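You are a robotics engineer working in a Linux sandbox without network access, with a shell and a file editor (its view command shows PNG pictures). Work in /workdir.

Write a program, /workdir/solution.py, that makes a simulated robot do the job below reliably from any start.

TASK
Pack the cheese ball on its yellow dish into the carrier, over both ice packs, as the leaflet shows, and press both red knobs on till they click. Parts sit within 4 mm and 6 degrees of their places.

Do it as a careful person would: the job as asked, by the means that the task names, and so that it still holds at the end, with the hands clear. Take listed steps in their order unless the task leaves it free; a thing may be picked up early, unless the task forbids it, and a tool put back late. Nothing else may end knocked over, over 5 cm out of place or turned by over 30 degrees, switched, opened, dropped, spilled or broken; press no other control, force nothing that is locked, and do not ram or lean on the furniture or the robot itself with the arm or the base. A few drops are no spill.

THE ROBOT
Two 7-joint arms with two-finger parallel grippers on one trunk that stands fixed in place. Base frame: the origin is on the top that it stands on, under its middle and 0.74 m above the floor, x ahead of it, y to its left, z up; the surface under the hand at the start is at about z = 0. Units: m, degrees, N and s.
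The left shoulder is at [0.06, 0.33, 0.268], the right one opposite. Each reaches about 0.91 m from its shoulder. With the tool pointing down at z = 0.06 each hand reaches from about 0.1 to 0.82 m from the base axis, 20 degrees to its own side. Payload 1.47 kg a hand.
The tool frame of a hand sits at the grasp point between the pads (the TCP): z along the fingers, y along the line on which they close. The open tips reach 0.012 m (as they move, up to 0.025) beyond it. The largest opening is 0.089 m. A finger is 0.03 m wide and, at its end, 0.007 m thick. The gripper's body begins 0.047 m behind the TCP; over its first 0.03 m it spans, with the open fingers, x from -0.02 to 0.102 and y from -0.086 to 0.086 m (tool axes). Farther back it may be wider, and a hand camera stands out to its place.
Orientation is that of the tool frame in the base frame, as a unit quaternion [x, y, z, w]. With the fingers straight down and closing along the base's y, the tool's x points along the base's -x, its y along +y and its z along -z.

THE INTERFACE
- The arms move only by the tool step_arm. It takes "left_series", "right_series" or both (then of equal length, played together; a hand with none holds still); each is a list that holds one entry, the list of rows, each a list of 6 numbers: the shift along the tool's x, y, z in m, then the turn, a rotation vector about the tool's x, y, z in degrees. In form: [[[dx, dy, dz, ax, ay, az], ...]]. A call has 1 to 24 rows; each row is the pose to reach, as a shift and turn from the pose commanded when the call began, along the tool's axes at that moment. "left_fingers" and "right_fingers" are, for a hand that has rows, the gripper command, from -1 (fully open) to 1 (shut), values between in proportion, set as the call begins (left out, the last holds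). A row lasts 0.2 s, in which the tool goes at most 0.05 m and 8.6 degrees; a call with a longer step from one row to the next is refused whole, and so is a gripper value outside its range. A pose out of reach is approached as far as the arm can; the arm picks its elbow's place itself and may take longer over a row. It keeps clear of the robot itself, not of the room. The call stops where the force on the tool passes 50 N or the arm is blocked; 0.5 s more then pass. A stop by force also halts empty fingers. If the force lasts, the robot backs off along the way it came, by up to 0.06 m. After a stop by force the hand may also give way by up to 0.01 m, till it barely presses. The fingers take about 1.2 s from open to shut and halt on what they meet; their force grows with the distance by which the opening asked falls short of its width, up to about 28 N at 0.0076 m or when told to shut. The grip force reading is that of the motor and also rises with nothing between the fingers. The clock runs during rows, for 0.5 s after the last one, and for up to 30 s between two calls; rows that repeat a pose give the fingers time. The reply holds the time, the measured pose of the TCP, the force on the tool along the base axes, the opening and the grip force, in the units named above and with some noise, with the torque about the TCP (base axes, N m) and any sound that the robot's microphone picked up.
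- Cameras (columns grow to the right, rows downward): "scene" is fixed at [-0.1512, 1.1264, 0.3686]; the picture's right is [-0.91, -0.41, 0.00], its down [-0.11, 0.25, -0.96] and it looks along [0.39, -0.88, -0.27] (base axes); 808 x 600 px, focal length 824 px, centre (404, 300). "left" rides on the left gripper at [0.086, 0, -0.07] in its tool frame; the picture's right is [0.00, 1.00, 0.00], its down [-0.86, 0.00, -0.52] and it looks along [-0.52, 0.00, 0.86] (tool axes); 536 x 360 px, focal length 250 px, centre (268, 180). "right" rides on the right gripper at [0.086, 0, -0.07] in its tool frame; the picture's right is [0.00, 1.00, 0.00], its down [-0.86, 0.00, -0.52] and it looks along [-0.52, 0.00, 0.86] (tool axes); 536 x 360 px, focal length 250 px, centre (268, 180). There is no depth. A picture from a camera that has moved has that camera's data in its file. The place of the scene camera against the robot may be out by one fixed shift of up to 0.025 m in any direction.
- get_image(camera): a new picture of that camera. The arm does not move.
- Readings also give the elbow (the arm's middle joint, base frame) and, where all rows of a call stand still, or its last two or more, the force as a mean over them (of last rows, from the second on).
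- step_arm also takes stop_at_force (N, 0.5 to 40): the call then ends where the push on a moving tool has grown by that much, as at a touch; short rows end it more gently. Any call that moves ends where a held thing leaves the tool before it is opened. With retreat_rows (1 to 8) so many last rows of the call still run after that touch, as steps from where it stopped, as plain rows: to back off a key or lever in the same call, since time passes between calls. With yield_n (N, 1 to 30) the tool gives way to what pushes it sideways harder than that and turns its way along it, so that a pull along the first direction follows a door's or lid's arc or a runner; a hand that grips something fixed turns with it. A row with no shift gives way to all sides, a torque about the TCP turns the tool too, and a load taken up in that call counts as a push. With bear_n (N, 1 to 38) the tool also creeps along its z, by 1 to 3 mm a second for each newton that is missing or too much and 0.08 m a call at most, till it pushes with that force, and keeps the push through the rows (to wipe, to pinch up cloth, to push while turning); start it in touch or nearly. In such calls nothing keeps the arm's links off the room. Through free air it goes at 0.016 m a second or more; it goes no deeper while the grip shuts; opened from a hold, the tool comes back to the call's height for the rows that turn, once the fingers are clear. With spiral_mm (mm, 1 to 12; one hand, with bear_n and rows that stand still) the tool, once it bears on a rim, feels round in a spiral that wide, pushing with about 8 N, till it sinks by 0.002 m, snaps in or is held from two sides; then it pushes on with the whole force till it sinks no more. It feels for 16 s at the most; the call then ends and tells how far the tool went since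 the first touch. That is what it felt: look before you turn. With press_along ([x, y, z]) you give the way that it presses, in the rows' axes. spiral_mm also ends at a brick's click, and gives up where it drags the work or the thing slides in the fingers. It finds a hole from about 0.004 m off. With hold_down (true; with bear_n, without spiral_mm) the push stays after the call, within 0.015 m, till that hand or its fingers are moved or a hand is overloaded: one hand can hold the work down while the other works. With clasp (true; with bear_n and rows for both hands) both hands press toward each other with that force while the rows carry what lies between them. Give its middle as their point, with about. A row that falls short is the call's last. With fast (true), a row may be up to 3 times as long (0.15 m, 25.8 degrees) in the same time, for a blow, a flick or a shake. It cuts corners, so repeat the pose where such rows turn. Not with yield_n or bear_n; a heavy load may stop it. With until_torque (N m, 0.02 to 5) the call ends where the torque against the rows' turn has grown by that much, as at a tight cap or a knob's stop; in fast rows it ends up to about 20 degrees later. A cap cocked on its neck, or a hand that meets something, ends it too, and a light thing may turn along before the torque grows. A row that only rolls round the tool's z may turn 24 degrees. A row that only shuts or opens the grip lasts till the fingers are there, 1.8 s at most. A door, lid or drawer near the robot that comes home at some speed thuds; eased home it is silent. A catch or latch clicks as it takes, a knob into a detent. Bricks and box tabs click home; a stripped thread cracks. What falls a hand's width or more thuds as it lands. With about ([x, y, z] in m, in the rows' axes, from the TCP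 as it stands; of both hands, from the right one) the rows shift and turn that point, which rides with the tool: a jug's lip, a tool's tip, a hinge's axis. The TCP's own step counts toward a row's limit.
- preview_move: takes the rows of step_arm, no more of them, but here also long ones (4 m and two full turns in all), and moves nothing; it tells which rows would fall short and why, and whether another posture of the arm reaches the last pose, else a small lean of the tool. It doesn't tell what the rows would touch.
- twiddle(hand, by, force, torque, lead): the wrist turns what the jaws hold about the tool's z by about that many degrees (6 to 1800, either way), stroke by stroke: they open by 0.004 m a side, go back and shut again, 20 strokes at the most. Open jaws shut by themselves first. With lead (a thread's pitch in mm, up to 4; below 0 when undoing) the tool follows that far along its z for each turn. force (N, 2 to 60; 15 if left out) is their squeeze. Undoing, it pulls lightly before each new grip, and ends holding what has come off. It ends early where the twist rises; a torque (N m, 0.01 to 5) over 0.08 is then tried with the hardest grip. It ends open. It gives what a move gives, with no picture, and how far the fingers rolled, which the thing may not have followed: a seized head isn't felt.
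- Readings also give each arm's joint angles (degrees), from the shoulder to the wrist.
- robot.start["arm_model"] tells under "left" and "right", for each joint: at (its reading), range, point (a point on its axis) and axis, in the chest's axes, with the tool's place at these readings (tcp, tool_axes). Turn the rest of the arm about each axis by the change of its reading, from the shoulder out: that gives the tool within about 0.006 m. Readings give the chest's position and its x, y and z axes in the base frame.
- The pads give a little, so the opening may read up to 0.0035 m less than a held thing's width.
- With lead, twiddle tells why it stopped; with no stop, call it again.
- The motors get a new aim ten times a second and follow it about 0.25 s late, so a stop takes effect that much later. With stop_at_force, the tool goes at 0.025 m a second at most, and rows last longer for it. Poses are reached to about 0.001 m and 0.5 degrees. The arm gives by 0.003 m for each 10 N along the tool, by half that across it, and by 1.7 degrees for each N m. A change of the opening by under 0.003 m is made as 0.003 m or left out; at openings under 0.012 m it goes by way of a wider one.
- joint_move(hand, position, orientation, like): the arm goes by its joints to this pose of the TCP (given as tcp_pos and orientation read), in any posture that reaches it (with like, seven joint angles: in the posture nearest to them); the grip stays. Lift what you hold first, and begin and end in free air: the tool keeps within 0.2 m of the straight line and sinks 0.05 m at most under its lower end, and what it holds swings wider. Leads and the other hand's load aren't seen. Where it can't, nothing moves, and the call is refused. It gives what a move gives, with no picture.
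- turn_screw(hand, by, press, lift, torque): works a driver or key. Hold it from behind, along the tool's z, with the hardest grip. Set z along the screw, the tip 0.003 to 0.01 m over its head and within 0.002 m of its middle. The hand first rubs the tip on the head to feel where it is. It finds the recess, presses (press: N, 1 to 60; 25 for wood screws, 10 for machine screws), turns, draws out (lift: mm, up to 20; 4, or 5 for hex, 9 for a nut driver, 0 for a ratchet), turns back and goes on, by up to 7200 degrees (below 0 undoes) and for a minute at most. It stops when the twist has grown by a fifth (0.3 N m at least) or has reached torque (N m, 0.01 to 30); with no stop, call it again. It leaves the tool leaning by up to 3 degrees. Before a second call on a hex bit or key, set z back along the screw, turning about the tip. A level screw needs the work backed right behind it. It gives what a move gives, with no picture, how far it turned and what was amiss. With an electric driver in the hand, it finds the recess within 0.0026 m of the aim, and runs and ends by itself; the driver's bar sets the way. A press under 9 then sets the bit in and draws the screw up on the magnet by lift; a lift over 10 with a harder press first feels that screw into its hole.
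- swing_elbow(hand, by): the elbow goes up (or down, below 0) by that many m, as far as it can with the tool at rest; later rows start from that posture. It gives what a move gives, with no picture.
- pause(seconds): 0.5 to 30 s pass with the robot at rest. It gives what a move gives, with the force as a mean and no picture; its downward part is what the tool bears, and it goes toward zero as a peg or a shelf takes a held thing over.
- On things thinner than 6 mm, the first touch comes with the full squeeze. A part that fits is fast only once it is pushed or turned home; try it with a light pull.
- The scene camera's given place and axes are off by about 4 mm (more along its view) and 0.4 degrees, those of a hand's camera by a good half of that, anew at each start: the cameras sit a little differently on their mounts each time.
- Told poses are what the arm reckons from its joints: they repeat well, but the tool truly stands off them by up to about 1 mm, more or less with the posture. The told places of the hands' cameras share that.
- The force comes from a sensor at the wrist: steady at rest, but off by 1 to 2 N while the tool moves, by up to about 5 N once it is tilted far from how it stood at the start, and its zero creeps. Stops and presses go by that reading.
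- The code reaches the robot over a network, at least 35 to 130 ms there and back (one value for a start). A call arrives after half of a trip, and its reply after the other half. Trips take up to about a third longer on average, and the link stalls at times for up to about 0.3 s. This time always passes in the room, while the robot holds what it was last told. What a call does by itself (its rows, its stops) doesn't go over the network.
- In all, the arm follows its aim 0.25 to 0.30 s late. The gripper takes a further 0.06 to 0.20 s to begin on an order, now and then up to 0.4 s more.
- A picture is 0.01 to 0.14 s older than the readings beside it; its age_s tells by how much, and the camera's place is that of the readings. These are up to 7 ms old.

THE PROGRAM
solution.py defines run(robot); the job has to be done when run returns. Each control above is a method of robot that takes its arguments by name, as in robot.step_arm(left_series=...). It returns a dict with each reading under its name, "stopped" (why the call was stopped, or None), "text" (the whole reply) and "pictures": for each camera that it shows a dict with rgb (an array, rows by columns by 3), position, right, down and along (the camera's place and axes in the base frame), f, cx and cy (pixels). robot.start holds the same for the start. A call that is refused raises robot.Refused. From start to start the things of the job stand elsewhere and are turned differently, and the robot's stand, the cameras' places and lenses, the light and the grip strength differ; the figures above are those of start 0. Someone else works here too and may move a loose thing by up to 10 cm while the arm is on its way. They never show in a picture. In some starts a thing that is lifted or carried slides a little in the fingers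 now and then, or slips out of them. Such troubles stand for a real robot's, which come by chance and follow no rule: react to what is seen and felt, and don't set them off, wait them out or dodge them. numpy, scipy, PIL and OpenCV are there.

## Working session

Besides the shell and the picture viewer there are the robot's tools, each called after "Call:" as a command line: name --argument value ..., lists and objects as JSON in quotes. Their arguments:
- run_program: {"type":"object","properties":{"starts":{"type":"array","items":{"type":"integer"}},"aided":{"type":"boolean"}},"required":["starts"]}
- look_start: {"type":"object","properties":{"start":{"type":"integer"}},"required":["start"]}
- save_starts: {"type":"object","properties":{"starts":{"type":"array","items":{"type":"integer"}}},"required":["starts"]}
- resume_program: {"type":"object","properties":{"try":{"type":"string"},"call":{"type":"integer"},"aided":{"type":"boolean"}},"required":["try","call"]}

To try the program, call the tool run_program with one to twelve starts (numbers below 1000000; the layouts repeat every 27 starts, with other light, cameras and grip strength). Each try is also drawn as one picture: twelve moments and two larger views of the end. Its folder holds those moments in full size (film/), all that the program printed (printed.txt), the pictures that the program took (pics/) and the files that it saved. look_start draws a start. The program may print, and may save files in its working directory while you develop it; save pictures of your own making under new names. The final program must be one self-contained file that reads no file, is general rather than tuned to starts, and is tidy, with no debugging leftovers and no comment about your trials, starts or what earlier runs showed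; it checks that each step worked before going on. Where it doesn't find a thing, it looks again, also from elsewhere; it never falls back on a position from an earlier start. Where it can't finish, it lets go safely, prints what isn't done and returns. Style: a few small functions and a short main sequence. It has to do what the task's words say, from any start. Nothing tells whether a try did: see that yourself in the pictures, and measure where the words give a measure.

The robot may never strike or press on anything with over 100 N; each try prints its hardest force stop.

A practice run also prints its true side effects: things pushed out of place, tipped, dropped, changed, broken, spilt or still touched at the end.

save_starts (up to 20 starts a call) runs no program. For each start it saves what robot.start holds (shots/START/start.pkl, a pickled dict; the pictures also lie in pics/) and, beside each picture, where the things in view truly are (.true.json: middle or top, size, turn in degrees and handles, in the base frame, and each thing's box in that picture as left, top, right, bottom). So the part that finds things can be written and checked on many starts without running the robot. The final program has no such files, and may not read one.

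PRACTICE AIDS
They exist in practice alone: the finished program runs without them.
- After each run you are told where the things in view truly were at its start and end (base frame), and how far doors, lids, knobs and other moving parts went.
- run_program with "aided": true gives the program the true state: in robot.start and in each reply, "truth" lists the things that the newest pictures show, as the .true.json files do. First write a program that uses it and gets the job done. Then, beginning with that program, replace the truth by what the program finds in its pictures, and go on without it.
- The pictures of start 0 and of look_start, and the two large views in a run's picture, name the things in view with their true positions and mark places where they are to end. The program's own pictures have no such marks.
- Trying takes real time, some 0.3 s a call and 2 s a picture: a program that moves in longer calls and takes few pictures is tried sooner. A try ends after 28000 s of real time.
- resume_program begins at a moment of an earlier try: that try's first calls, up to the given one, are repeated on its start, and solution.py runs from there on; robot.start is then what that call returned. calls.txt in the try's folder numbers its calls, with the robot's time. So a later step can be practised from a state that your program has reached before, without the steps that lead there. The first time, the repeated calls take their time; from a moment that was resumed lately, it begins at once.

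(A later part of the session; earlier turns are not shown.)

```bash
cd /workdir && ls -la . src dev runs && cat src/a_head.py src/b_arm.py
```

```text
.:
total 56
drwxr-xr-x  8 agent agent  4096 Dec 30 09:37 .
drwxr-xr-x 22 root  root   4096 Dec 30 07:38 ..
drwxr-xr-x  2 agent agent  4096 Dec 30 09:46 dev
drwxr-xr-x  2 agent agent  4096 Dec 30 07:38 pics
drwxr-xr-x  5 agent agent  4096 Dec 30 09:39 runs
drwxr-xr-x 29 agent agent  4096 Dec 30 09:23 shots
-rw-r--r--  1 agent agent 20570 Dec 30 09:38 solution.py
drwxr-xr-x  2 agent agent  4096 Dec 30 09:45 src
drwxr-xr-x  3 agent agent  4096 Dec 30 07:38 start0

dev:
total 18304
drwxr-xr-x 2 agent agent    4096 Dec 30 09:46 .
drwxr-xr-x 8 agent agent    4096 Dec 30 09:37 ..
-rw-r--r-- 1 agent agent    1441 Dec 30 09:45 D.pkl
-rw-r--r-- 1 agent agent     712 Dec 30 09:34 caps.py
-rw-r--r-- 1 agent agent    1902 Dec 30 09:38 e1.py
-rw-r--r-- 1 agent agent    7776 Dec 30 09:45 fitdims.py
-rw-r--r-- 1 agent agent    1747 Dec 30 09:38 hook.py
-rw-r--r-- 1 agent agent     768 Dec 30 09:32 kin.py
-rw-r--r-- 1 agent agent    2135 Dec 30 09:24 lib0.py
-rw-r--r-- 1 agent agent 3196359 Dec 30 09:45 m.png
-rw-r--r-- 1 agent agent 1478306 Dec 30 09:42 m2.png
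-rw-r--r-- 1 agent agent 3630062 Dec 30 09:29 m3.png
-rw-r--r-- 1 agent agent     604 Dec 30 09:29 mont.py
-rw-r--r-- 1 agent agent    1409 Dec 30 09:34 ov.py
-rw-r--r-- 1 agent agent    1716 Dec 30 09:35 rect.py
-rw-r--r-- 1 agent agent    1087 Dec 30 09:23 sheet.py
-rw-r--r-- 1 agent agent 3555934 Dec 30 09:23 sheet0.png
-rw-r--r-- 1 agent agent 3415531 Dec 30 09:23 sheet1.png
-rw-r--r-- 1 agent agent 3383779 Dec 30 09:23 sheet2.png
-rw-r--r-- 1 agent agent    1515 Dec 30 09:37 t1.py
-rw-r--r-- 1 agent agent    1847 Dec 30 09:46 t2.py
-rw-r--r-- 1 agent agent     477 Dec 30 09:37 truth.py

runs:
total 20
drwxr-xr-x 5 agent agent 4096 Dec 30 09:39 .
drwxr-xr-x 8 agent agent 4096 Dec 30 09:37 ..
drwxr-xr-x 3 agent agent 4096 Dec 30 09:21 002_start1
drwxr-xr-x 4 agent agent 4096 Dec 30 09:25 004_start1
drwxr-xr-x 4 agent agent 4096 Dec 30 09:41 005_start9

src:
total 44
drwxr-xr-x 2 agent agent 4096 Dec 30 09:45 .
drwxr-xr-x 8 agent agent 4096 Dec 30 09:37 ..
-rw-r--r-- 1 agent agent 1727 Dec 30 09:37 a_head.py
-rw-r--r-- 1 agent agent 7646 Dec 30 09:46 b_arm.py
-rw-r--r-- 1 agent agent 7628 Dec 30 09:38 c_move.py
-rw-r--r-- 1 agent agent 5927 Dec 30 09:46 d_parts.py
-rw-r--r-- 1 agent agent 7738 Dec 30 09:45 e_see.py
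"""Packs the cheese ball carrier: two ice packs, shelf, dish, dome and two knobs."""
import heapq
import itertools

import cv2
import numpy as np
from scipy.spatial.transform import Rotation


class Trouble(Exception):
    """A step did not work out."""


# ---------------------------------------------------------------- poses

def turn(axis, degrees):
    """Rotation matrices about a coordinate axis, for any array of angles."""
    angle = np.radians(degrees)
    i, j = (axis + 1) % 3, (axis + 2) % 3
    matrix = np.zeros(np.shape(angle) + (3, 3))
    matrix[..., axis, axis] = 1
    matrix[..., i, i] = matrix[..., j, j] = np.cos(angle)
    matrix[..., j, i] = np.sin(angle)
    matrix[..., i, j] = -np.sin(angle)
    return matrix


def pose(x=0.0, y=0.0, z=0.0, yaw=0.0, pitch=0.0, roll=0.0):
    matrix = np.eye(4)
    matrix[:3, :3] = turn(2, yaw) @ turn(1, pitch) @ turn(0, roll)
    matrix[:3, 3] = x, y, z
    return matrix


def nudge(step):
    """The pose for a shift (m) and a rotation vector (rad)."""
    matrix = pose(*step[:3])
    matrix[:3, :3] = Rotation.from_rotvec(step[3:]).as_matrix()
    return matrix


def carry(frame, points):
    return np.asarray(points, float) @ frame[:3, :3].T + frame[:3, 3]


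def raised(frame, height):
    return pose(z=height) @ frame


def yaw_of(frame):
    return np.degrees(np.arctan2(frame[1, 0], frame[0, 0]))


def wrap(degrees, period=360.0):
    return (degrees + period / 2) % period - period / 2


def gap(a, b):
    """Distance (m) and angle (degrees) between two poses."""
    angle = Rotation.from_matrix(a[:3, :3].T @ b[:3, :3]).magnitude()
    return np.linalg.norm(a[:3, 3] - b[:3, 3]), np.degrees(angle)


inv = np.linalg.inv
DOWN = pose(pitch=180)


# ---------------------------------------------------------------- the arm's shape

# The right arm's chain; the left arm is its mirror image.
LINKS = np.array([[0, 0, 0], [0, 0, 0], [0, 0, 0], [.0525, 0, .293], [-.0775, 0, .3425],
                  [0, 0, 0], [-.076, 0, .247]])
# The joints are kept within these angles, where the arm is not twisted round itself.
LOW = np.array([-130, -75, -110, 23, -85, 2, -175])
HIGH = np.array([140, 90, 110, 181, 85, 170, 175])
PARKED = np.array([80, 8, -80, 50, 0, 128, 0.0])
WIDE_OPEN = .089
# Capsules round the links: joint frame, one end, other end, radius.
HULL = [(0, (0, 0, -.25), (0, 0, 0), .047), (0, (0, 0, 0), (0, .09, 0), .05),
        (1, (0, .09, 0), (0, .085, .11), .048), (1, (0, .085, .11), (0, 0, .12), .048),
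        (2, (0, 0, .12), (0, 0, .2), .048), (2, (0, 0, .2), (.0525, 0, .293), .046),
        (2, (.0525, 0, .293), (.0525, -.08, .293), .046),
        (3, (0, -.08, 0), (-.0775, -.07, .08), .042), (3, (-.0775, -.07, .08), (-.0775, 0, .09), .042),
        (3, (-.0775, 0, .09), (-.0775, 0, .19), .042),
        (4, (0, 0, -.15), (0, -.06, -.07), .033), (4, (0, -.06, -.07), (0, -.06, 0), .035),
        (5, (0, -.04, 0), (0, .025, 0), .041), (5, (0, 0, 0), (-.076, 0, 0), .041),
        (5, (-.076, 0, 0), (-.076, 0, .09), .041),
        (6, (0, -.015, -.125), (0, .015, -.125), .039), (6, (0, -.025, -.092), (0, .025, -.092), .03),
        (6, (.04, 0, -.105), (.086, 0, -.07), .012), (6, (.087, -.004, -.07), (.087, .004, -.07), .019)]


def beads(start, end, radius):
    """A capsule as a row of spheres: x, y, z, radius."""
    count = int(np.ceil(np.linalg.norm(np.subtract(end, start)) / (.8 * radius))) + 1
    return np.linspace([*start, radius], [*end, radius], count)


def tip_reach(opening):
    """How far the fingertips reach beyond the TCP at this opening."""
    return np.sqrt(.055 ** 2 - (opening / 2 - .009) ** 2) - .030


def chain(joints):
    """Origins and axes of the seven joint frames, seen from the shoulder; the last is the tool."""
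    place, axes, frames = np.zeros(3), np.eye(3), []
    for j, link in enumerate(LINKS):
        place = place + axes @ link
        axes = axes @ turn(1 if j % 2 else 2, joints[..., j] + 180 * (j == 6))
        frames.append((place, axes))
    return frames


def solve(tool, rolls):
    """Joint angles [roll, branch, 7] for a tool pose seen from the shoulder; NaN if there are none."""
    rolls = np.asarray(rolls, float)
    hand = tool[:3, :3] @ turn(2, -rolls - 180)
    wrist = tool[:3, 3] - hand @ LINKS[6]
    upper, fore = LINKS[3], LINKS[4]
    bend = (np.sum(wrist ** 2, 1) - upper @ upper - fore @ fore) / (
        2 * np.linalg.norm(upper) * np.linalg.norm(fore))
    found = []
    with np.errstate(invalid="ignore"):
        q4 = np.degrees(np.arccos(bend) + np.arctan(upper[0] / upper[2]) - np.arctan(fore[0] / fore[2]))
        in_fore = turn(1, -q4) @ upper + fore
        in_hand = np.einsum("nij,ni->nj", hand, wrist)
        swing = np.arccos(in_fore[:, 2] / np.hypot(in_hand[:, 0], in_hand[:, 2]))
    for sign in (1, -1):
        q6 = np.degrees(sign * swing - np.arctan2(in_hand[:, 0], in_hand[:, 2]))
        bent = np.einsum("nij,nj->ni", turn(1, q6), in_hand)
        q5 = np.degrees(np.arctan2(0, in_fore[:, 0]) - np.arctan2(bent[:, 1], bent[:, 0]))
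        m = hand @ turn(1, -q6) @ turn(2, -q5) @ turn(1, -q4)
        q1, q3 = np.degrees([np.arctan2(m[:, 1, 2], m[:, 0, 2]), np.arctan2(m[:, 2, 1], -m[:, 2, 0])])
        q2 = np.degrees(np.arccos(np.clip(m[:, 2, 2], -1, 1)))
        found += [[q1, q2, q3, q4, q5, q6, rolls], [q1 + 180, -q2, q3 + 180, q4, q5, q6, rolls]]
    joints = wrap(np.transpose(found, (2, 0, 1)))
    joints[~np.all((joints > LOW + 4) & (joints < HIGH - 4), axis=2)] = np.nan
    return joints


def strain(joints):
    """How awkward postures are: twisted, nearly stretched or folded, or close to a joint's end."""
    room = np.minimum(joints - LOW, HIGH - joints)
    return (np.sum(np.maximum(0, 1 - room / 25) ** 2, -1) + np.maximum(0, 1 - (joints[..., 3] - 23) / 30) ** 2
            + np.sum((joints[..., [0, 2, 4]] / [250, 130, 180]) ** 2, -1))


def box_distance(points, boxes):
    """Distance of each point from the nearest of the boxes (pose, half sizes)."""
    nearest = np.full(points.shape[:-1], np.inf)
    for frame, half in boxes:
        out = np.abs((points - frame[:3, 3]) @ frame[:3, :3]) - half
        inside = np.minimum(out.max(-1), 0)
        nearest = np.minimum(nearest, np.sqrt(np.sum(np.maximum(out, 0) ** 2, -1)) + inside)
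    return nearest


def sphere_distance(a, b):
    """Least distance between two sets of spheres [..., n, 4] and [..., m, 4]."""
    pa, pb = a[..., :3], np.swapaxes(b[..., :3], -1, -2)
    square = np.sum(pa ** 2, -1)[..., None] + np.sum(pb ** 2, -2)[..., None, :] - 2 * pa @ pb
    return (np.sqrt(np.maximum(square, 0)) - a[..., 3:] - b[..., None, :, 3]).min((-1, -2))


class Shape:
    """Kinematics and collision spheres of one arm."""

    def __init__(self, side, shoulder):
        self.mirror = np.diag([1.0, 1.0 if side == "right" else -1.0, 1.0, 1.0])
        self.root = pose(*shoulder) @ self.mirror
        self.hull = [np.vstack([beads(*c[1:]) for c in HULL if c[0] == j]) for j in range(7)]

    def tool(self, joints):
        frame = np.eye(4)
        frame[:3, 3], frame[:3, :3] = chain(joints)[-1]
        return self.root @ frame @ self.mirror

    def postures(self, tool, rolls):
        return solve(inv(self.root) @ tool @ self.mirror, rolls)

    def nearest(self, tool, like):
        """The posture for a tool pose that is closest to a given one, or None."""
        joints = self.postures(tool, like[6] + np.arange(-40, 41, 2)).reshape(-1, 7)
        away = np.linalg.norm(joints - like, axis=1)
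        return None if np.isnan(away).all() else joints[np.nanargmin(away)]

    def spheres(self, joints, opening=WIDE_OPEN, load=()):
        """Spheres in the room for each joint frame, and last for the fingers and their load."""
        side, tip = opening / 2, tip_reach(opening)
        knuckles = beads((0, -side - .022, -.067), (0, side + .022, -.067), .02)
        fingers = [beads((x, s * (side + .004), tip - .008), (x, s * (side + .012), -.04), .008)
                   for x in (-.008, .008) for s in (1, -1)]
        local = [*self.hull[:6], np.vstack([self.hull[6], knuckles]),
                 np.vstack([*fingers, np.reshape(load, (-1, 4))]) @ self.mirror]
        frames = chain(joints)
        groups = []
        for (place, axes), balls in zip(frames + frames[-1:], local):
            centres = carry(self.root, place[..., None, :] + balls[:, :3] @ np.swapaxes(axes, -1, -2))
            radii = np.broadcast_to(balls[:, 3:], centres.shape[:-1] + (1,))
            groups.append(np.concatenate([centres, radii], -1))
        return groups

    def clearance(self, joints, space, opening=WIDE_OPEN, load=()):
        """Least distance of the arm in these postures [n, 7] from itself and its surroundings."""
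        groups = self.spheres(joints, opening, load)
        limb, hand = np.concatenate(groups[1:7], 1), groups[7]
        limb_gap = box_distance(limb[..., :3], space["solid"] + space["work"]) - limb[..., 3]
        hand_gap = box_distance(hand[..., :3], space["solid"]) - hand[..., 3]
        return np.min([limb_gap.min(1), hand_gap.min(1),
                       sphere_distance(np.concatenate(groups[1:], 1), space["robot"]),
                       sphere_distance(np.concatenate(groups[4:], 1), np.concatenate(groups[:3], 1)),
                       sphere_distance(np.concatenate(groups[6:], 1), np.concatenate(groups[3:5], 1))], 0)
```

```bash
cd /workdir && cat src/c_move.py src/d_parts.py
```

```text
# ---------------------------------------------------------------- moving

CRUISE = .175       # the hand and its load cross the table above this height
ROLLS = np.arange(-170, 171, 5.0)


class Arm(Shape):
    """One arm: its latest readings, its plans and its moves."""

    def __init__(self, robot, side):
        chest = robot.start["chest position"]
        super().__init__(side, np.add(chest, robot.start["arm_model"][side]["point"][0]))
        self.robot, self.side = robot, side
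        self.mount = np.eye(4)
        self.note(robot.start)

    def note(self, reply):
        def read(name):
            return np.array(reply[f"{self.side}_{name}"], float)
        self.at = pose(*read("tcp_pos"))
        self.at[:3, :3] = Rotation.from_quat(read("orientation")).as_matrix()
        self.joints, self.force = read("joint angles"), read("wrist_force")
        self.opening = float(read("gripper_width"))
        self.reply = reply
        return reply

    def step(self, rows, opening=None, **options):
        options[f"{self.side}_series"] = [np.asarray(rows, float).tolist()]
        if opening is not None:
            options[f"{self.side}_fingers"] = float(np.clip(1 - 2 * opening / WIDE_OPEN, -1, 1))
        return self.note(self.robot.step_arm(**options))

    def rows_to(self, target, stride):
        way = inv(self.at) @ target
        last = np.r_[way[:3, 3], Rotation.from_matrix(way[:3, :3]).as_rotvec(degrees=True)]
        count = max(np.linalg.norm(last[:3]) / stride, np.linalg.norm(last[3:]) / 5, 1)
        return np.linspace(0, last, min(int(np.ceil(count)), 24) + 1)[1:]

    def glide(self, target, stride=.015, **options):
        """Goes straight to a pose; tells whether it got there without a stop."""
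        return not self.step(self.rows_to(target, stride), **options)["stopped"]

    def settle(self, target):
        """Goes straight to a pose and takes out what error is left."""
        for _ in range(3):
            if not self.glide(target):
                raise Trouble(f"the {self.side} hand was stopped on its way")
            shift, angle = gap(self.at, target)
            if shift < .0004 and angle < .2:
                break

    def set_fingers(self, opening):
        self.step(np.zeros((2, 6)), opening)
        return self.opening

    def top_of(self, tool, load=()):
        """The pose above this one from which the hand can cross the table."""
        balls = np.vstack([[0, 0, .02, .015], np.reshape(load, (-1, 4))])
        top = raised(tool, max(0, CRUISE - np.min(carry(tool, balls[:, :3])[:, 2] - balls[:, 3])))
        out = carry(top, (0, 0, -.247)) - self.root[:3, 3]
        reach = np.hypot(*out[:2])
        limit = .076 + np.sqrt(max(.625 ** 2 - out[2] ** 2, 0))
        top[:2, 3] -= out[:2] / reach * max(0, reach - limit)
        return top

    def station(self, tools, space, opening=WIDE_OPEN, load=()):
        """The best run of postures through poses that lie one above the other: (cost, postures)."""
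        runs = [self.postures(tools[0], ROLLS)]
        for tool in tools[1:]:
            options = self.postures(tool, ROLLS)
            jump = np.nan_to_num(np.abs(options[:, None] - runs[-1][:, :, None]).max(-1), nan=999)
            chosen = np.take_along_axis(options, jump.argmin(-1)[..., None], 1)
            runs.append(np.where(jump.min(-1)[..., None] < 50, chosen, np.nan))
        runs = np.stack(runs, 2).reshape(-1, len(tools), 7)
        runs = runs[~np.isnan(runs).any((1, 2))]
        if not len(runs):
            return np.inf, None
        runs = runs[np.argsort(strain(runs).max(1))[:40]]
        clear = self.clearance(runs.reshape(-1, 7), space, opening, load).reshape(len(runs), -1).min(1)
        cost = np.where(clear > .003, strain(runs).max(1) + 3 * np.maximum(0, 1 - clear / .035) ** 2, np.inf)
        return cost.min(), runs[cost.argmin()]

    def passable(self, a, b, space, load, margin):
        line = np.linspace(a, b, int(np.abs(b - a).max() / 3) + 2)
        if len(load) and chain(line)[-1][1][:, 2, 2].max() > np.cos(np.radians(145)):
            return False
        return self.clearance(line, space, self.opening, load).min() > margin

    def route(self, start, goal, space, load):
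        """Postures that lead from one high posture to another, by way of random ones where needed."""
        space = dict(space, solid=space["solid"] + [(pose(z=-1), np.array([9, 9, 1 + CRUISE - .045]))])
        margin = min(.02, self.clearance(np.array([start, goal]), space, self.opening, load).min() - .004)
        dice, nodes, verdicts = np.random.default_rng(0), [start, goal], {}
        for _ in range(8):
            path = self.search(nodes, verdicts, lambda a, b: self.passable(a, b, space, load, margin))
            if path:
                return path
            for _ in range(25):
                like = start + dice.uniform() * (goal - start) + dice.normal(0, 15, 7)
                tool = self.tool(like)
                height = np.clip(tool[2, 3] + dice.uniform(0, .1), .25, .6)
                node = self.nearest(pose(*tool[:2, 3], height, yaw_of(tool) + 180) @ DOWN, like)
                if node is not None and self.clearance(node[None], space, self.opening, load)[0] > margin:
                    nodes.append(node)
        raise Trouble(f"no free way for the {self.side} arm")

    @staticmethod
    def search(nodes, verdicts, passable):
        """The shortest chain of nodes from the first to the second; links are tested only when needed."""
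        def length(i, j):
            return np.linalg.norm(nodes[i] - nodes[j])
        queue, done = [(0.0, 0.0, [0])], set()
        while queue:
            _, cost, path = heapq.heappop(queue)
            link, last = tuple(path[-2:]), path[-1]
            if last in done:
                continue
            if len(link) == 2 and link not in verdicts:
                verdicts[link] = passable(nodes[link[0]], nodes[last])
            if not verdicts.get(link, True):
                continue
            if last == 1:
                return [nodes[i] for i in path]
            done.add(last)
            for other in set(range(len(nodes))) - done:
                total = cost + length(last, other) + 20
                heapq.heappush(queue, (total + length(other, 1), total, path + [other]))
        return None

    def swing(self, goal):
        """Goes to a posture by the joints, in pieces short enough to keep to the planned line."""
        start = self.joints
        if np.abs(goal - start).max() < .3:
            return
        for joints in np.linspace(start, goal, int(np.max(np.abs(goal - start) / ([60] * 6 + [120]))) + 2)[1:]:
            tool = self.tool(joints)
            try:
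                reply = self.robot.joint_move(hand=self.side, position=tool[:3, 3].tolist(), like=joints.tolist(),
                                              orientation=Rotation.from_matrix(tool[:3, :3]).as_quat().tolist())
            except self.robot.Refused as refusal:
                raise Trouble(f"the {self.side} arm refused a move: {refusal}") from None
            if self.note(reply)["stopped"]:
                raise Trouble(f"the {self.side} arm was stopped: {reply['stopped']}")

    def travel(self, postures, space, load=()):
        """Rises, crosses the table to the first of these postures and goes on through the others."""
        top = self.nearest(self.top_of(self.at, load), self.joints)
        if top is None:
            raise Trouble(f"the {self.side} arm cannot rise")
        for joints in self.route(top, postures[0], space, load) + list(postures[1:]):
            self.swing(joints)


# ---------------------------------------------------------------- the parts

def ring(radius, z, x=0.0, y=0.0, count=24):
    angle = np.linspace(0, 2 * np.pi, count, endpoint=False)
    return np.c_[x + radius * np.cos(angle), y + radius * np.sin(angle), np.full(count, z)]


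def slab(half_x, half_y, corner, z, x=0.0):
    """A level rectangle with rounded corners."""
    arc = ring(corner, z, count=20)
    return np.vstack([arc[np.arange(5 * k, 5 * k + 6) % 20] + (x + sx * (half_x - corner), sy * (half_y - corner), 0)
                      for k, (sx, sy) in enumerate([(1, 1), (-1, 1), (-1, -1), (1, -1)])])


def orb(radius, x, z):
    return np.vstack([ring(radius * np.cos(a), z + radius * np.sin(a), x, count=20)
                      for a in np.linspace(-1.4, 1.4, 11)])


def block(xs, ys, zs):
    return np.array(list(itertools.product(xs, ys, zs)), float)


def at_both_ends(*pieces):
    """The pieces and their twins half a turn away."""
    return [(colour, np.vstack(corners) * (s, s, 1)) for colour, *corners in pieces for s in (1, -1)]


def finger_blocks(opening):
    side, tip = opening / 2, tip_reach(opening)
    finger = [*block((-.0165, .0165), (side - .002, side + .010), [tip + .002]),
              *block((-.0165, .0165), (side - .002, side + .016), [tip - .055])]
    knuckle = block((-.021, .021), (side - .008, side + .04), (tip - .048, -.065))
    return [np.array(corners) * (1, s, 1) for corners in (finger, knuckle) for s in (1, -1)]


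def box(xs, ys, zs):
    """A box between these bounds as (pose, half sizes)."""
    low, high = np.transpose([xs, ys, zs])
    return pose(*(low + high) / 2), (high - low) / 2


def upright(half_x, half_y, top, bottom=0.0):
    return box((-half_x, half_x), (-half_y, half_y), (bottom, top))


# A part's frame lies under its middle, x along its length. It has convex pieces whose outlines
# can be seen, boxes to keep clear of, and places for the fingertips: (x, height, turn of the hand).
PIECES = {
    "base": [("teal", np.vstack([slab(.110, .085, .014, .0405), slab(.110, .085, .014, .0057),
                                 slab(.106, .080, .010, 0)]))]
    + at_both_ends(("teal", block((.108, .1487), (-.0217, .0217), (.035, .0405))),
                   ("teal", ring(.0042, .04, .133), ring(.0042, .0587, .133), ring(.002, .061, .133))),
    "pack": [("blue", np.vstack([slab(.0748, .0262, .0054, z) for z in (.0022, .019)]
                                + [slab(.0726, .024, .003, z) for z in (0, .0212)]))],
    "shelf": [("white", slab(.1047, .0796, .010, .004))]
    + at_both_ends(("hole", ring(.0086, .004, .078, .052)), ("hole", ring(.0086, .004, .078, -.052)),
                   ("cover", block((.08, .1), (-.003, .003), (.004, .036)))),
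    "dish": [("yellow", np.vstack([ring(.0568, z, count=48) for z in (.0117, .0139)])), ("cover", orb(.044, 0, .051))]
    + at_both_ends(("yellow", *[block([x], (-.0027, .0027), [z]) for x, z in
                                ((.0555, .051), (.0733, .051), (.0728, .024), (.051, .008))])),
    "dome": [("teal", np.vstack([orb(.006, x, .1274) for x in (-.032, .032)]))]
    + at_both_ends(("teal", orb(.006, .032, .1274), orb(.006, .040, .119)),
                   ("teal", orb(.006, .040, .119), ring(.006, .100, .040)),
                   ("white", block((.110, .149), (-.0203, .0203), [.004])), ("hole", ring(.0051, .004, .133))),
    "knob": [("red", np.vstack([ring(.0117, .0178), ring(.0117, .0208), ring(.0105, .022)])),
             ("red", np.vstack([ring(.0102, 0), ring(.0102, .018)]))]}
BOXES = {"base": [upright(.110, .085, .041), upright(.149, .022, .041, .034), upright(.138, .005, .061, .04)],
         "pack": [upright(.075, .0265, .022)],
         "shelf": [upright(.105, .080, .012), upright(.100, .003, .036)],
         "dish": [upright(.057, .040, .014), upright(.040, .057, .014), upright(.038, .038, .095),
                  upright(.074, .003, .051)],
         "dome": [upright(.104, .080, .100), upright(.110, .085, .030), upright(.149, .020, .005),
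                  upright(.046, .006, .135)],
         "knob": [upright(.012, .012, .022)]}
HOLDS = {"pack": [(x, .005, yaw) for x in (0, -.025, .025) for yaw in (0, 180)],
         "shelf": [(-.090, .009, 0), (.090, .009, 180), (-.090, .009, 180), (.090, .009, 0)],
         "dish": [(-.066, .022, 0), (.066, .022, 180)],
         "dome": [(0, .114, 0), (0, .114, 180)],
         "knob": [(0, .006, yaw) for yaw in range(0, 360, 30)]}
WIDTH = {"pack": .053, "shelf": .005, "dish": .006, "dome": .012, "knob": .024}
AJAR = {"pack": .075, "shelf": .035, "dish": .035, "dome": .045, "knob": .05}
LIFT = {"pack": .06, "shelf": .06, "dish": .06, "dome": .12, "knob": .05}


class Part:
    """A part and where it was last seen."""

    def __init__(self, kind, frame):
        self.kind, self.frame = kind, frame

    def boxes(self):
        return [(self.frame @ frame, half) for frame, half in BOXES[self.kind]]

    def load(self, hold):
        """Small spheres along its edges in the frame of a tool that holds it so."""
        points = []
        for frame, half in BOXES[self.kind]:
            grid = block(*[np.linspace(-h, h, int(2 * h / .04) + 2) for h in half])
            points.append(carry(inv(hold) @ frame, grid[np.isclose(np.abs(grid), half).sum(1) > 1]))
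        return np.pad(np.vstack(points), ((0, 0), (0, 1)), constant_values=.002)

    def holds(self):
        """Ways to hold it, plainest first: (cost, the tool's pose in the part's frame)."""
        ways = []
        for (x, height, yaw), lean in itertools.product(HOLDS[self.kind], (0, -10, -20, -30, 10, 20, 30, 40)):
            tip = pose(x, 0, height + .010 * abs(np.sin(np.radians(lean))), yaw) @ DOWN @ pose(pitch=lean)
            cost = abs(lean) / 25 + (8 * abs(x) if self.kind == "pack" else 0)
            ways.append((cost, tip @ pose(z=-tip_reach(WIDTH[self.kind]))))
        return sorted(ways, key=lambda way: way[0])
```

```bash
cd /workdir && cat src/e_see.py dev/hook.py dev/truth.py dev/e1.py
```

```text
# ---------------------------------------------------------------- seeing

# For each colour: its hue, how far the hue may be off, and the mix of R, G and B that shows its edges.
COLOURS = {"teal": (186, 11, (-1, .5, .5)), "blue": (209, 11, (-1, 0, 1)),
           "red": (3, 10, (1, -.5, -.5)), "yellow": (44, 7, (.5, .5, -1))}


class View:
    """A white-balanced picture with its camera, and the fingers that hide part of it."""

    def __init__(self, picture, arm):
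        rgb = picture["rgb"].astype(np.float32) + 1
        _, saturation, value = cv2.split(cv2.cvtColor(rgb / 256, cv2.COLOR_RGB2HSV))
        grey = rgb[(saturation < .3) & (value > .25)]
        if len(grey):
            rgb /= np.median(grey / grey.mean(1, keepdims=True), 0)
        self.rgb, self.arm, self.tool, self.layers = rgb, arm, arm.at, {}
        self.focal, self.centre = picture["f"], np.array([picture["cx"], picture["cy"]]) - .5
        self.told = pose(*picture["position"])
        axes = np.transpose([picture["right"], picture["down"], picture["along"]])
        self.told[:3, :3] = Rotation.from_matrix(axes).as_matrix()
        self.hidden = np.zeros(rgb.shape[:2], np.uint8)
        self.hide(finger_blocks(arm.opening), arm.at)

    @property
    def camera(self):
        return self.told @ self.arm.mount

    def pixels(self, points):
        """Pixels of points that are given in the camera's frame."""
        return self.centre + self.focal * points[..., :2] / np.maximum(points[..., 2:], .005)

    def on_plane(self, pixels, height):
        """Where the rays through these pixels meet a level plane."""
        rays = np.c_[(pixels - self.centre) / self.focal, np.ones(len(pixels))] @ self.camera[:3, :3].T
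        origin = self.camera[:3, 3]
        return origin[:2] + rays[:, :2] * (height - origin[2]) / np.minimum(rays[:, 2:], -1e-3)

    def hide(self, blocks, frame):
        for corners in blocks:
            spots = self.pixels(carry(inv(self.camera) @ frame, corners)).astype(np.int32)
            outline = cv2.convexHull(spots)
            cv2.fillConvexPoly(self.hidden, outline, 1)
            cv2.polylines(self.hidden, [outline], True, 1, 5)

    def layer(self, colour):
        """A picture that is high on this colour, and the mask of the pixels that have it."""
        if colour not in self.layers:
            soft = cv2.GaussianBlur(self.rgb, (0, 0), .7)
            if colour == "white":
                self.layers[colour] = np.log(soft[..., :2].sum(2) + 20), None
            else:
                wanted, slack, mix = COLOURS[colour]
                hue, saturation, value = cv2.split(cv2.cvtColor(soft / 256, cv2.COLOR_RGB2HSV))
                mask = (np.abs(wrap(hue - wanted)) < slack) & (saturation > .3) & (value > .06)
                self.layers[colour] = soft @ np.float32(mix) / 150, mask.astype(np.float32)
        return self.layers[colour]


def sample(image, pixels, border=0):
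    x, y = np.float32(pixels[..., 0]), np.float32(pixels[..., 1])
    return cv2.remap(image, x, y, cv2.INTER_LINEAR, borderValue=border)


def outline(view, pieces, placed):
    """Visible points on a model's outline: (colour, points in the model, pixels, normals) for each piece."""
    hulls = []
    for colour, corners in pieces:
        in_camera = carry(placed, corners)
        spots = view.pixels(in_camera)
        order = cv2.convexHull(spots.astype(np.float32), returnPoints=False).ravel()
        sides = np.roll(spots[order], -1, 0) - spots[order]
        lengths = np.linalg.norm(sides, axis=1) + 1e-9
        normals = np.c_[sides[:, 1], -sides[:, 0]] / lengths[:, None]
        if in_camera[:, 2].min() > .005 and len(order) > 2:
            hulls.append((colour, corners[order], spots[order], lengths, normals))
    parts = []
    for hull in hulls:
        colour, corners, _, lengths, normals = hull
        if colour == "cover":
            continue
        along = np.interp(np.arange(1, lengths.sum(), 2.5), np.r_[0, lengths.cumsum()], np.arange(len(lengths) + 1))
        side, share = along.astype(int), (along % 1)[:, None]
        points = corners[side] * (1 - share) + np.roll(corners, -1, 0)[side] * share
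        spots, normals = view.pixels(carry(placed, points)), normals[side]
        seen = np.all((spots > 3) & (spots < np.array(view.hidden.shape[::-1]) - 4), 1)
        seen[seen] = view.hidden[spots[seen, 1].astype(int), spots[seen, 0].astype(int)] == 0
        for other in hulls:
            if other is not hull and other[0] in (colour, "cover"):
                depth = (spots + 2 * normals) @ other[4].T - np.sum(other[2] * other[4], 1)
                seen &= depth.max(1) > (3 if other[0] == "cover" else 0)
        if seen.any():
            sign = -1 if colour == "hole" else 1
            parts.append(("white" if sign < 0 else colour, points[seen], spots[seen], sign * normals[seen]))
    return parts


def edge_offsets(view, colour, spots, normals, reach):
    """How far along each normal the colour ends, in pixels; NaN where it shows no edge."""
    steps = np.arange(-reach - 3, reach + 4)
    lines = spots[:, None] + steps[:, None] * normals[:, None]
    image, mask = view.layer(colour)
    profile = sample(image, lines, np.nan)
    fall = np.nan_to_num(profile[:, 1:-3] - profile[:, 3:-1])
    merit = fall * np.exp(-.5 * (steps[2:-2] / reach) ** 2)
    merit *= sample(view.hidden, lines, 1)[:, 2:-2] == 0
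    if mask is not None:
        share = sample(mask, lines)
        merit *= share[:, :-4] - share[:, 4:] > .4
    best = merit[:, 1:-1].argmax(1) + 1
    before, peak, after, chosen = (a[np.arange(len(spots)), best + k]
                                   for a, k in ((fall, -1), (fall, 0), (fall, 1), (merit, 0)))
    fine = np.clip((after - before) / np.maximum(4 * peak - 2 * before - 2 * after, 1e-6), -1, 1)
    return np.where((chosen > 0) & (peak > .035), steps[2:-2][best] + fine, np.nan)


def align(views, pieces, placing, spread, reaches):
    """Fits a model's outline to the edges in the views.

    placing(values, view) is the model's pose in that camera; spread is how far each value may
    be expected to stray. Returns the values, the share and number of outline points that lie on
    an edge, and how unsure each value still is.
    """
    spread = np.array(spread, float)
    values, unsure = np.zeros(len(spread)), spread
    share = count = 0
    for reach in reaches:
        slopes, misses = [], []
        for view in views:
            placed = placing(values, view)
            moved = [placing(values + 1e-5 * unit, view) for unit in np.eye(len(values))]
            for colour, points, spots, normals in outline(view, pieces, placed):
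                misses.append(edge_offsets(view, colour, spots, normals, reach))
                slopes.append(np.transpose([np.sum((view.pixels(carry(m, points)) - spots) * normals, 1) / 1e-5
                                            for m in moved]))
        if not misses:
            return values, 0, 0, spread
        slopes, misses = np.vstack(slopes), np.concatenate(misses)
        total, found = len(misses), ~np.isnan(misses)
        slopes, misses, change = slopes[found], misses[found], np.zeros(len(values))
        for scale in np.geomspace(reach, max(reach / 5, .6), 5):
            weights = .3 / (1 + ((misses - slopes @ change) / scale) ** 2) ** 2
            stiffness = slopes.T @ (slopes * weights[:, None]) + np.diag(spread ** -2)
            change = np.linalg.solve(stiffness, slopes.T @ (weights * misses) - values / spread ** 2)
        values = values + change
        count = int(np.sum(np.abs(misses - slopes @ change) < 1.2))
        share, unsure = count / total, np.sqrt(np.diag(inv(stiffness)))
    return values, share, count, unsure


# ---- dev hooks
import pickle as _pk
_LOG=open('log.txt','w')
def log(*a):
    print(*a,file=_LOG); _LOG.flush()
np.set_printoptions(precision=4,suppress=True,linewidth=200)
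class Spy:
    def __init__(s,robot): s._r=robot; s.start=robot.start; s.Refused=robot.Refused; s.n=0; s.shots=[]
    def __getattr__(s,name):
        f=getattr(s._r,name)
        def g(**k):
            s.n+=1
            try: r=f(**k)
            except s.Refused as e:
                log(s.n,name,'REFUSED',e,k); raise
            side=k.get('hand') or k.get('camera') or ('left' if 'left_series' in k else 'right')
            if name=='preview_move': log(s.n,name,r['text'][:400]); return r
            if name=='get_image' or side not in('left','right'):
                log(s.n,name,side); 
                s.shots.append(dict(n=s.n,side=side,pic={a:b for a,b in r['pictures'][side].items()} if side in r.get('pictures',{}) else None,truth=r.get('truth'),rd={a:b for a,b in r.items() if a not in('pictures','text','truth')}))
                return r
            extra=[l for l in r['text'].split('\n') if not l.startswith(('left_','right_','clock','chest','left joints','right joints'))]
            dq=np.abs(np.array(k['like'])-r[side+'_joint angles']).max().round(1) if 'like' in k else ''
            log(s.n,f"{r['clock']:.1f}",name[:4],side[0],r[side+'_tcp_pos'],'q',np.round(r[side+'_joint angles']).astype(int).tolist(),dq,'F',r[side+'_wrist_force'],'M',r[side+'_wrist_torque'],'w',r[side+'_gripper_width'],r[side+'_finger_force'],{a:b for a,b in k.items() if a not in('left_series','right_series','hand','position','orientation','like')} or '',extra or '')
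            return r
        return g
    def dump(s): _pk.dump(s.shots,open('shots.pkl','wb'))
import json,pickle,numpy as np
KIND={'carrier base':'base','ice pack':'pack','carrier shelf':'shelf','cheese ball dish':'dish','carrier dome':'dome','locking knob':'knob','leaflet':'leaflet'}
def layout(s):
    th={}
    for c in ('scene','left','right'):
        for t in json.load(open(f'shots/{s}/pics/000_{c}.true.json'))['things']:
            th[(t['name'],tuple(t['centre']))]=t
    return [(KIND[t['name']],t['centre'][0],t['centre'][1],t['yaw']) for t in th.values()]
POLE=np.vstack([beads((0,0,0),(0,0,.06),.045),beads((-.07,0,.09),(.04,0,.09),.025),beads((0,0,.1),(-.14,0,.65),.022)])
def box(lo,hi): return pose(*(np.add(lo,hi)/2)),np.subtract(hi,lo)/2
def run(robot):
    robot=Spy(robot)
    A={k:Arm(robot,k) for k in('left','right')}
    y0=.096
    def space(side):
        o=A['left' if side=='right' else 'right']
        return dict(solid=[box((.74,-9,-1),(9,9,9)),box((-9,-9,-1),(9,y0-.585,9)),box((.11,y0+.575,-1),(9,9,.17)),box((.2,y0+.7,0),(9,9,.47))],work=[box((-9,-9,-1),(9,9,0))],robot=np.vstack([POLE]+o.spheres(o.joints)))
    L,R=A['left'],A['right']
    for a in (L,R): a.travel([PARKED],space(a.side)); robot.get_image(camera=a.side)
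    def visit(a,T,hover=.1,op=WIDE_OPEN):
        c,run=a.station([T,raised(T,hover),a.top_of(raised(T,hover))],space(a.side),op)
        log('station',T[:3,3],c,run.round(0).tolist() if run is not None else None)
        a.travel(run[:0:-1],space(a.side))
    # dish views (start 9: dish at .219,-.086 yaw -142)
    for yaw,pitch,d in ((38,0,.0),(128,-10,.06),(218,0,.03),(218,-20,.1),(308,-10,.06),(83,31,0)):
        T=pose(.219,-.086,.14 if pitch>=0 else .11,yaw)@pose(-d)@DOWN@pose(pitch=pitch)
        a=R if yaw!=218 else L
        o=L if a is R else R
        o.travel([PARKED],space(o.side))
        visit(a,T,.0); robot.get_image(camera=a.side)
    L.travel([PARKED],space('left'))
    for r,az,yaw in ((.11,0,180),(.13,-40,180),(.15,20,90),(.2,-20,200),(.23,60,0)):
        T=pose(.06,-.33,.06,az)@pose(r,yaw=yaw-az)@DOWN
        try:
            if az==60: T=raised(T,.08)
            R.set_fingers(.05)
            visit(R,T,.1,.05)
            robot.preview_move(right_series=[R.rows_to(T,.02).tolist()])
            R.glide(T,.02); log(gap(R.at,T), R.clearance(R.joints[None],space('right'),.05))
            R.glide(raised(T,.1),.02)
        except Trouble as e: log('TROUBLE',e)
    robot.dump()
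```

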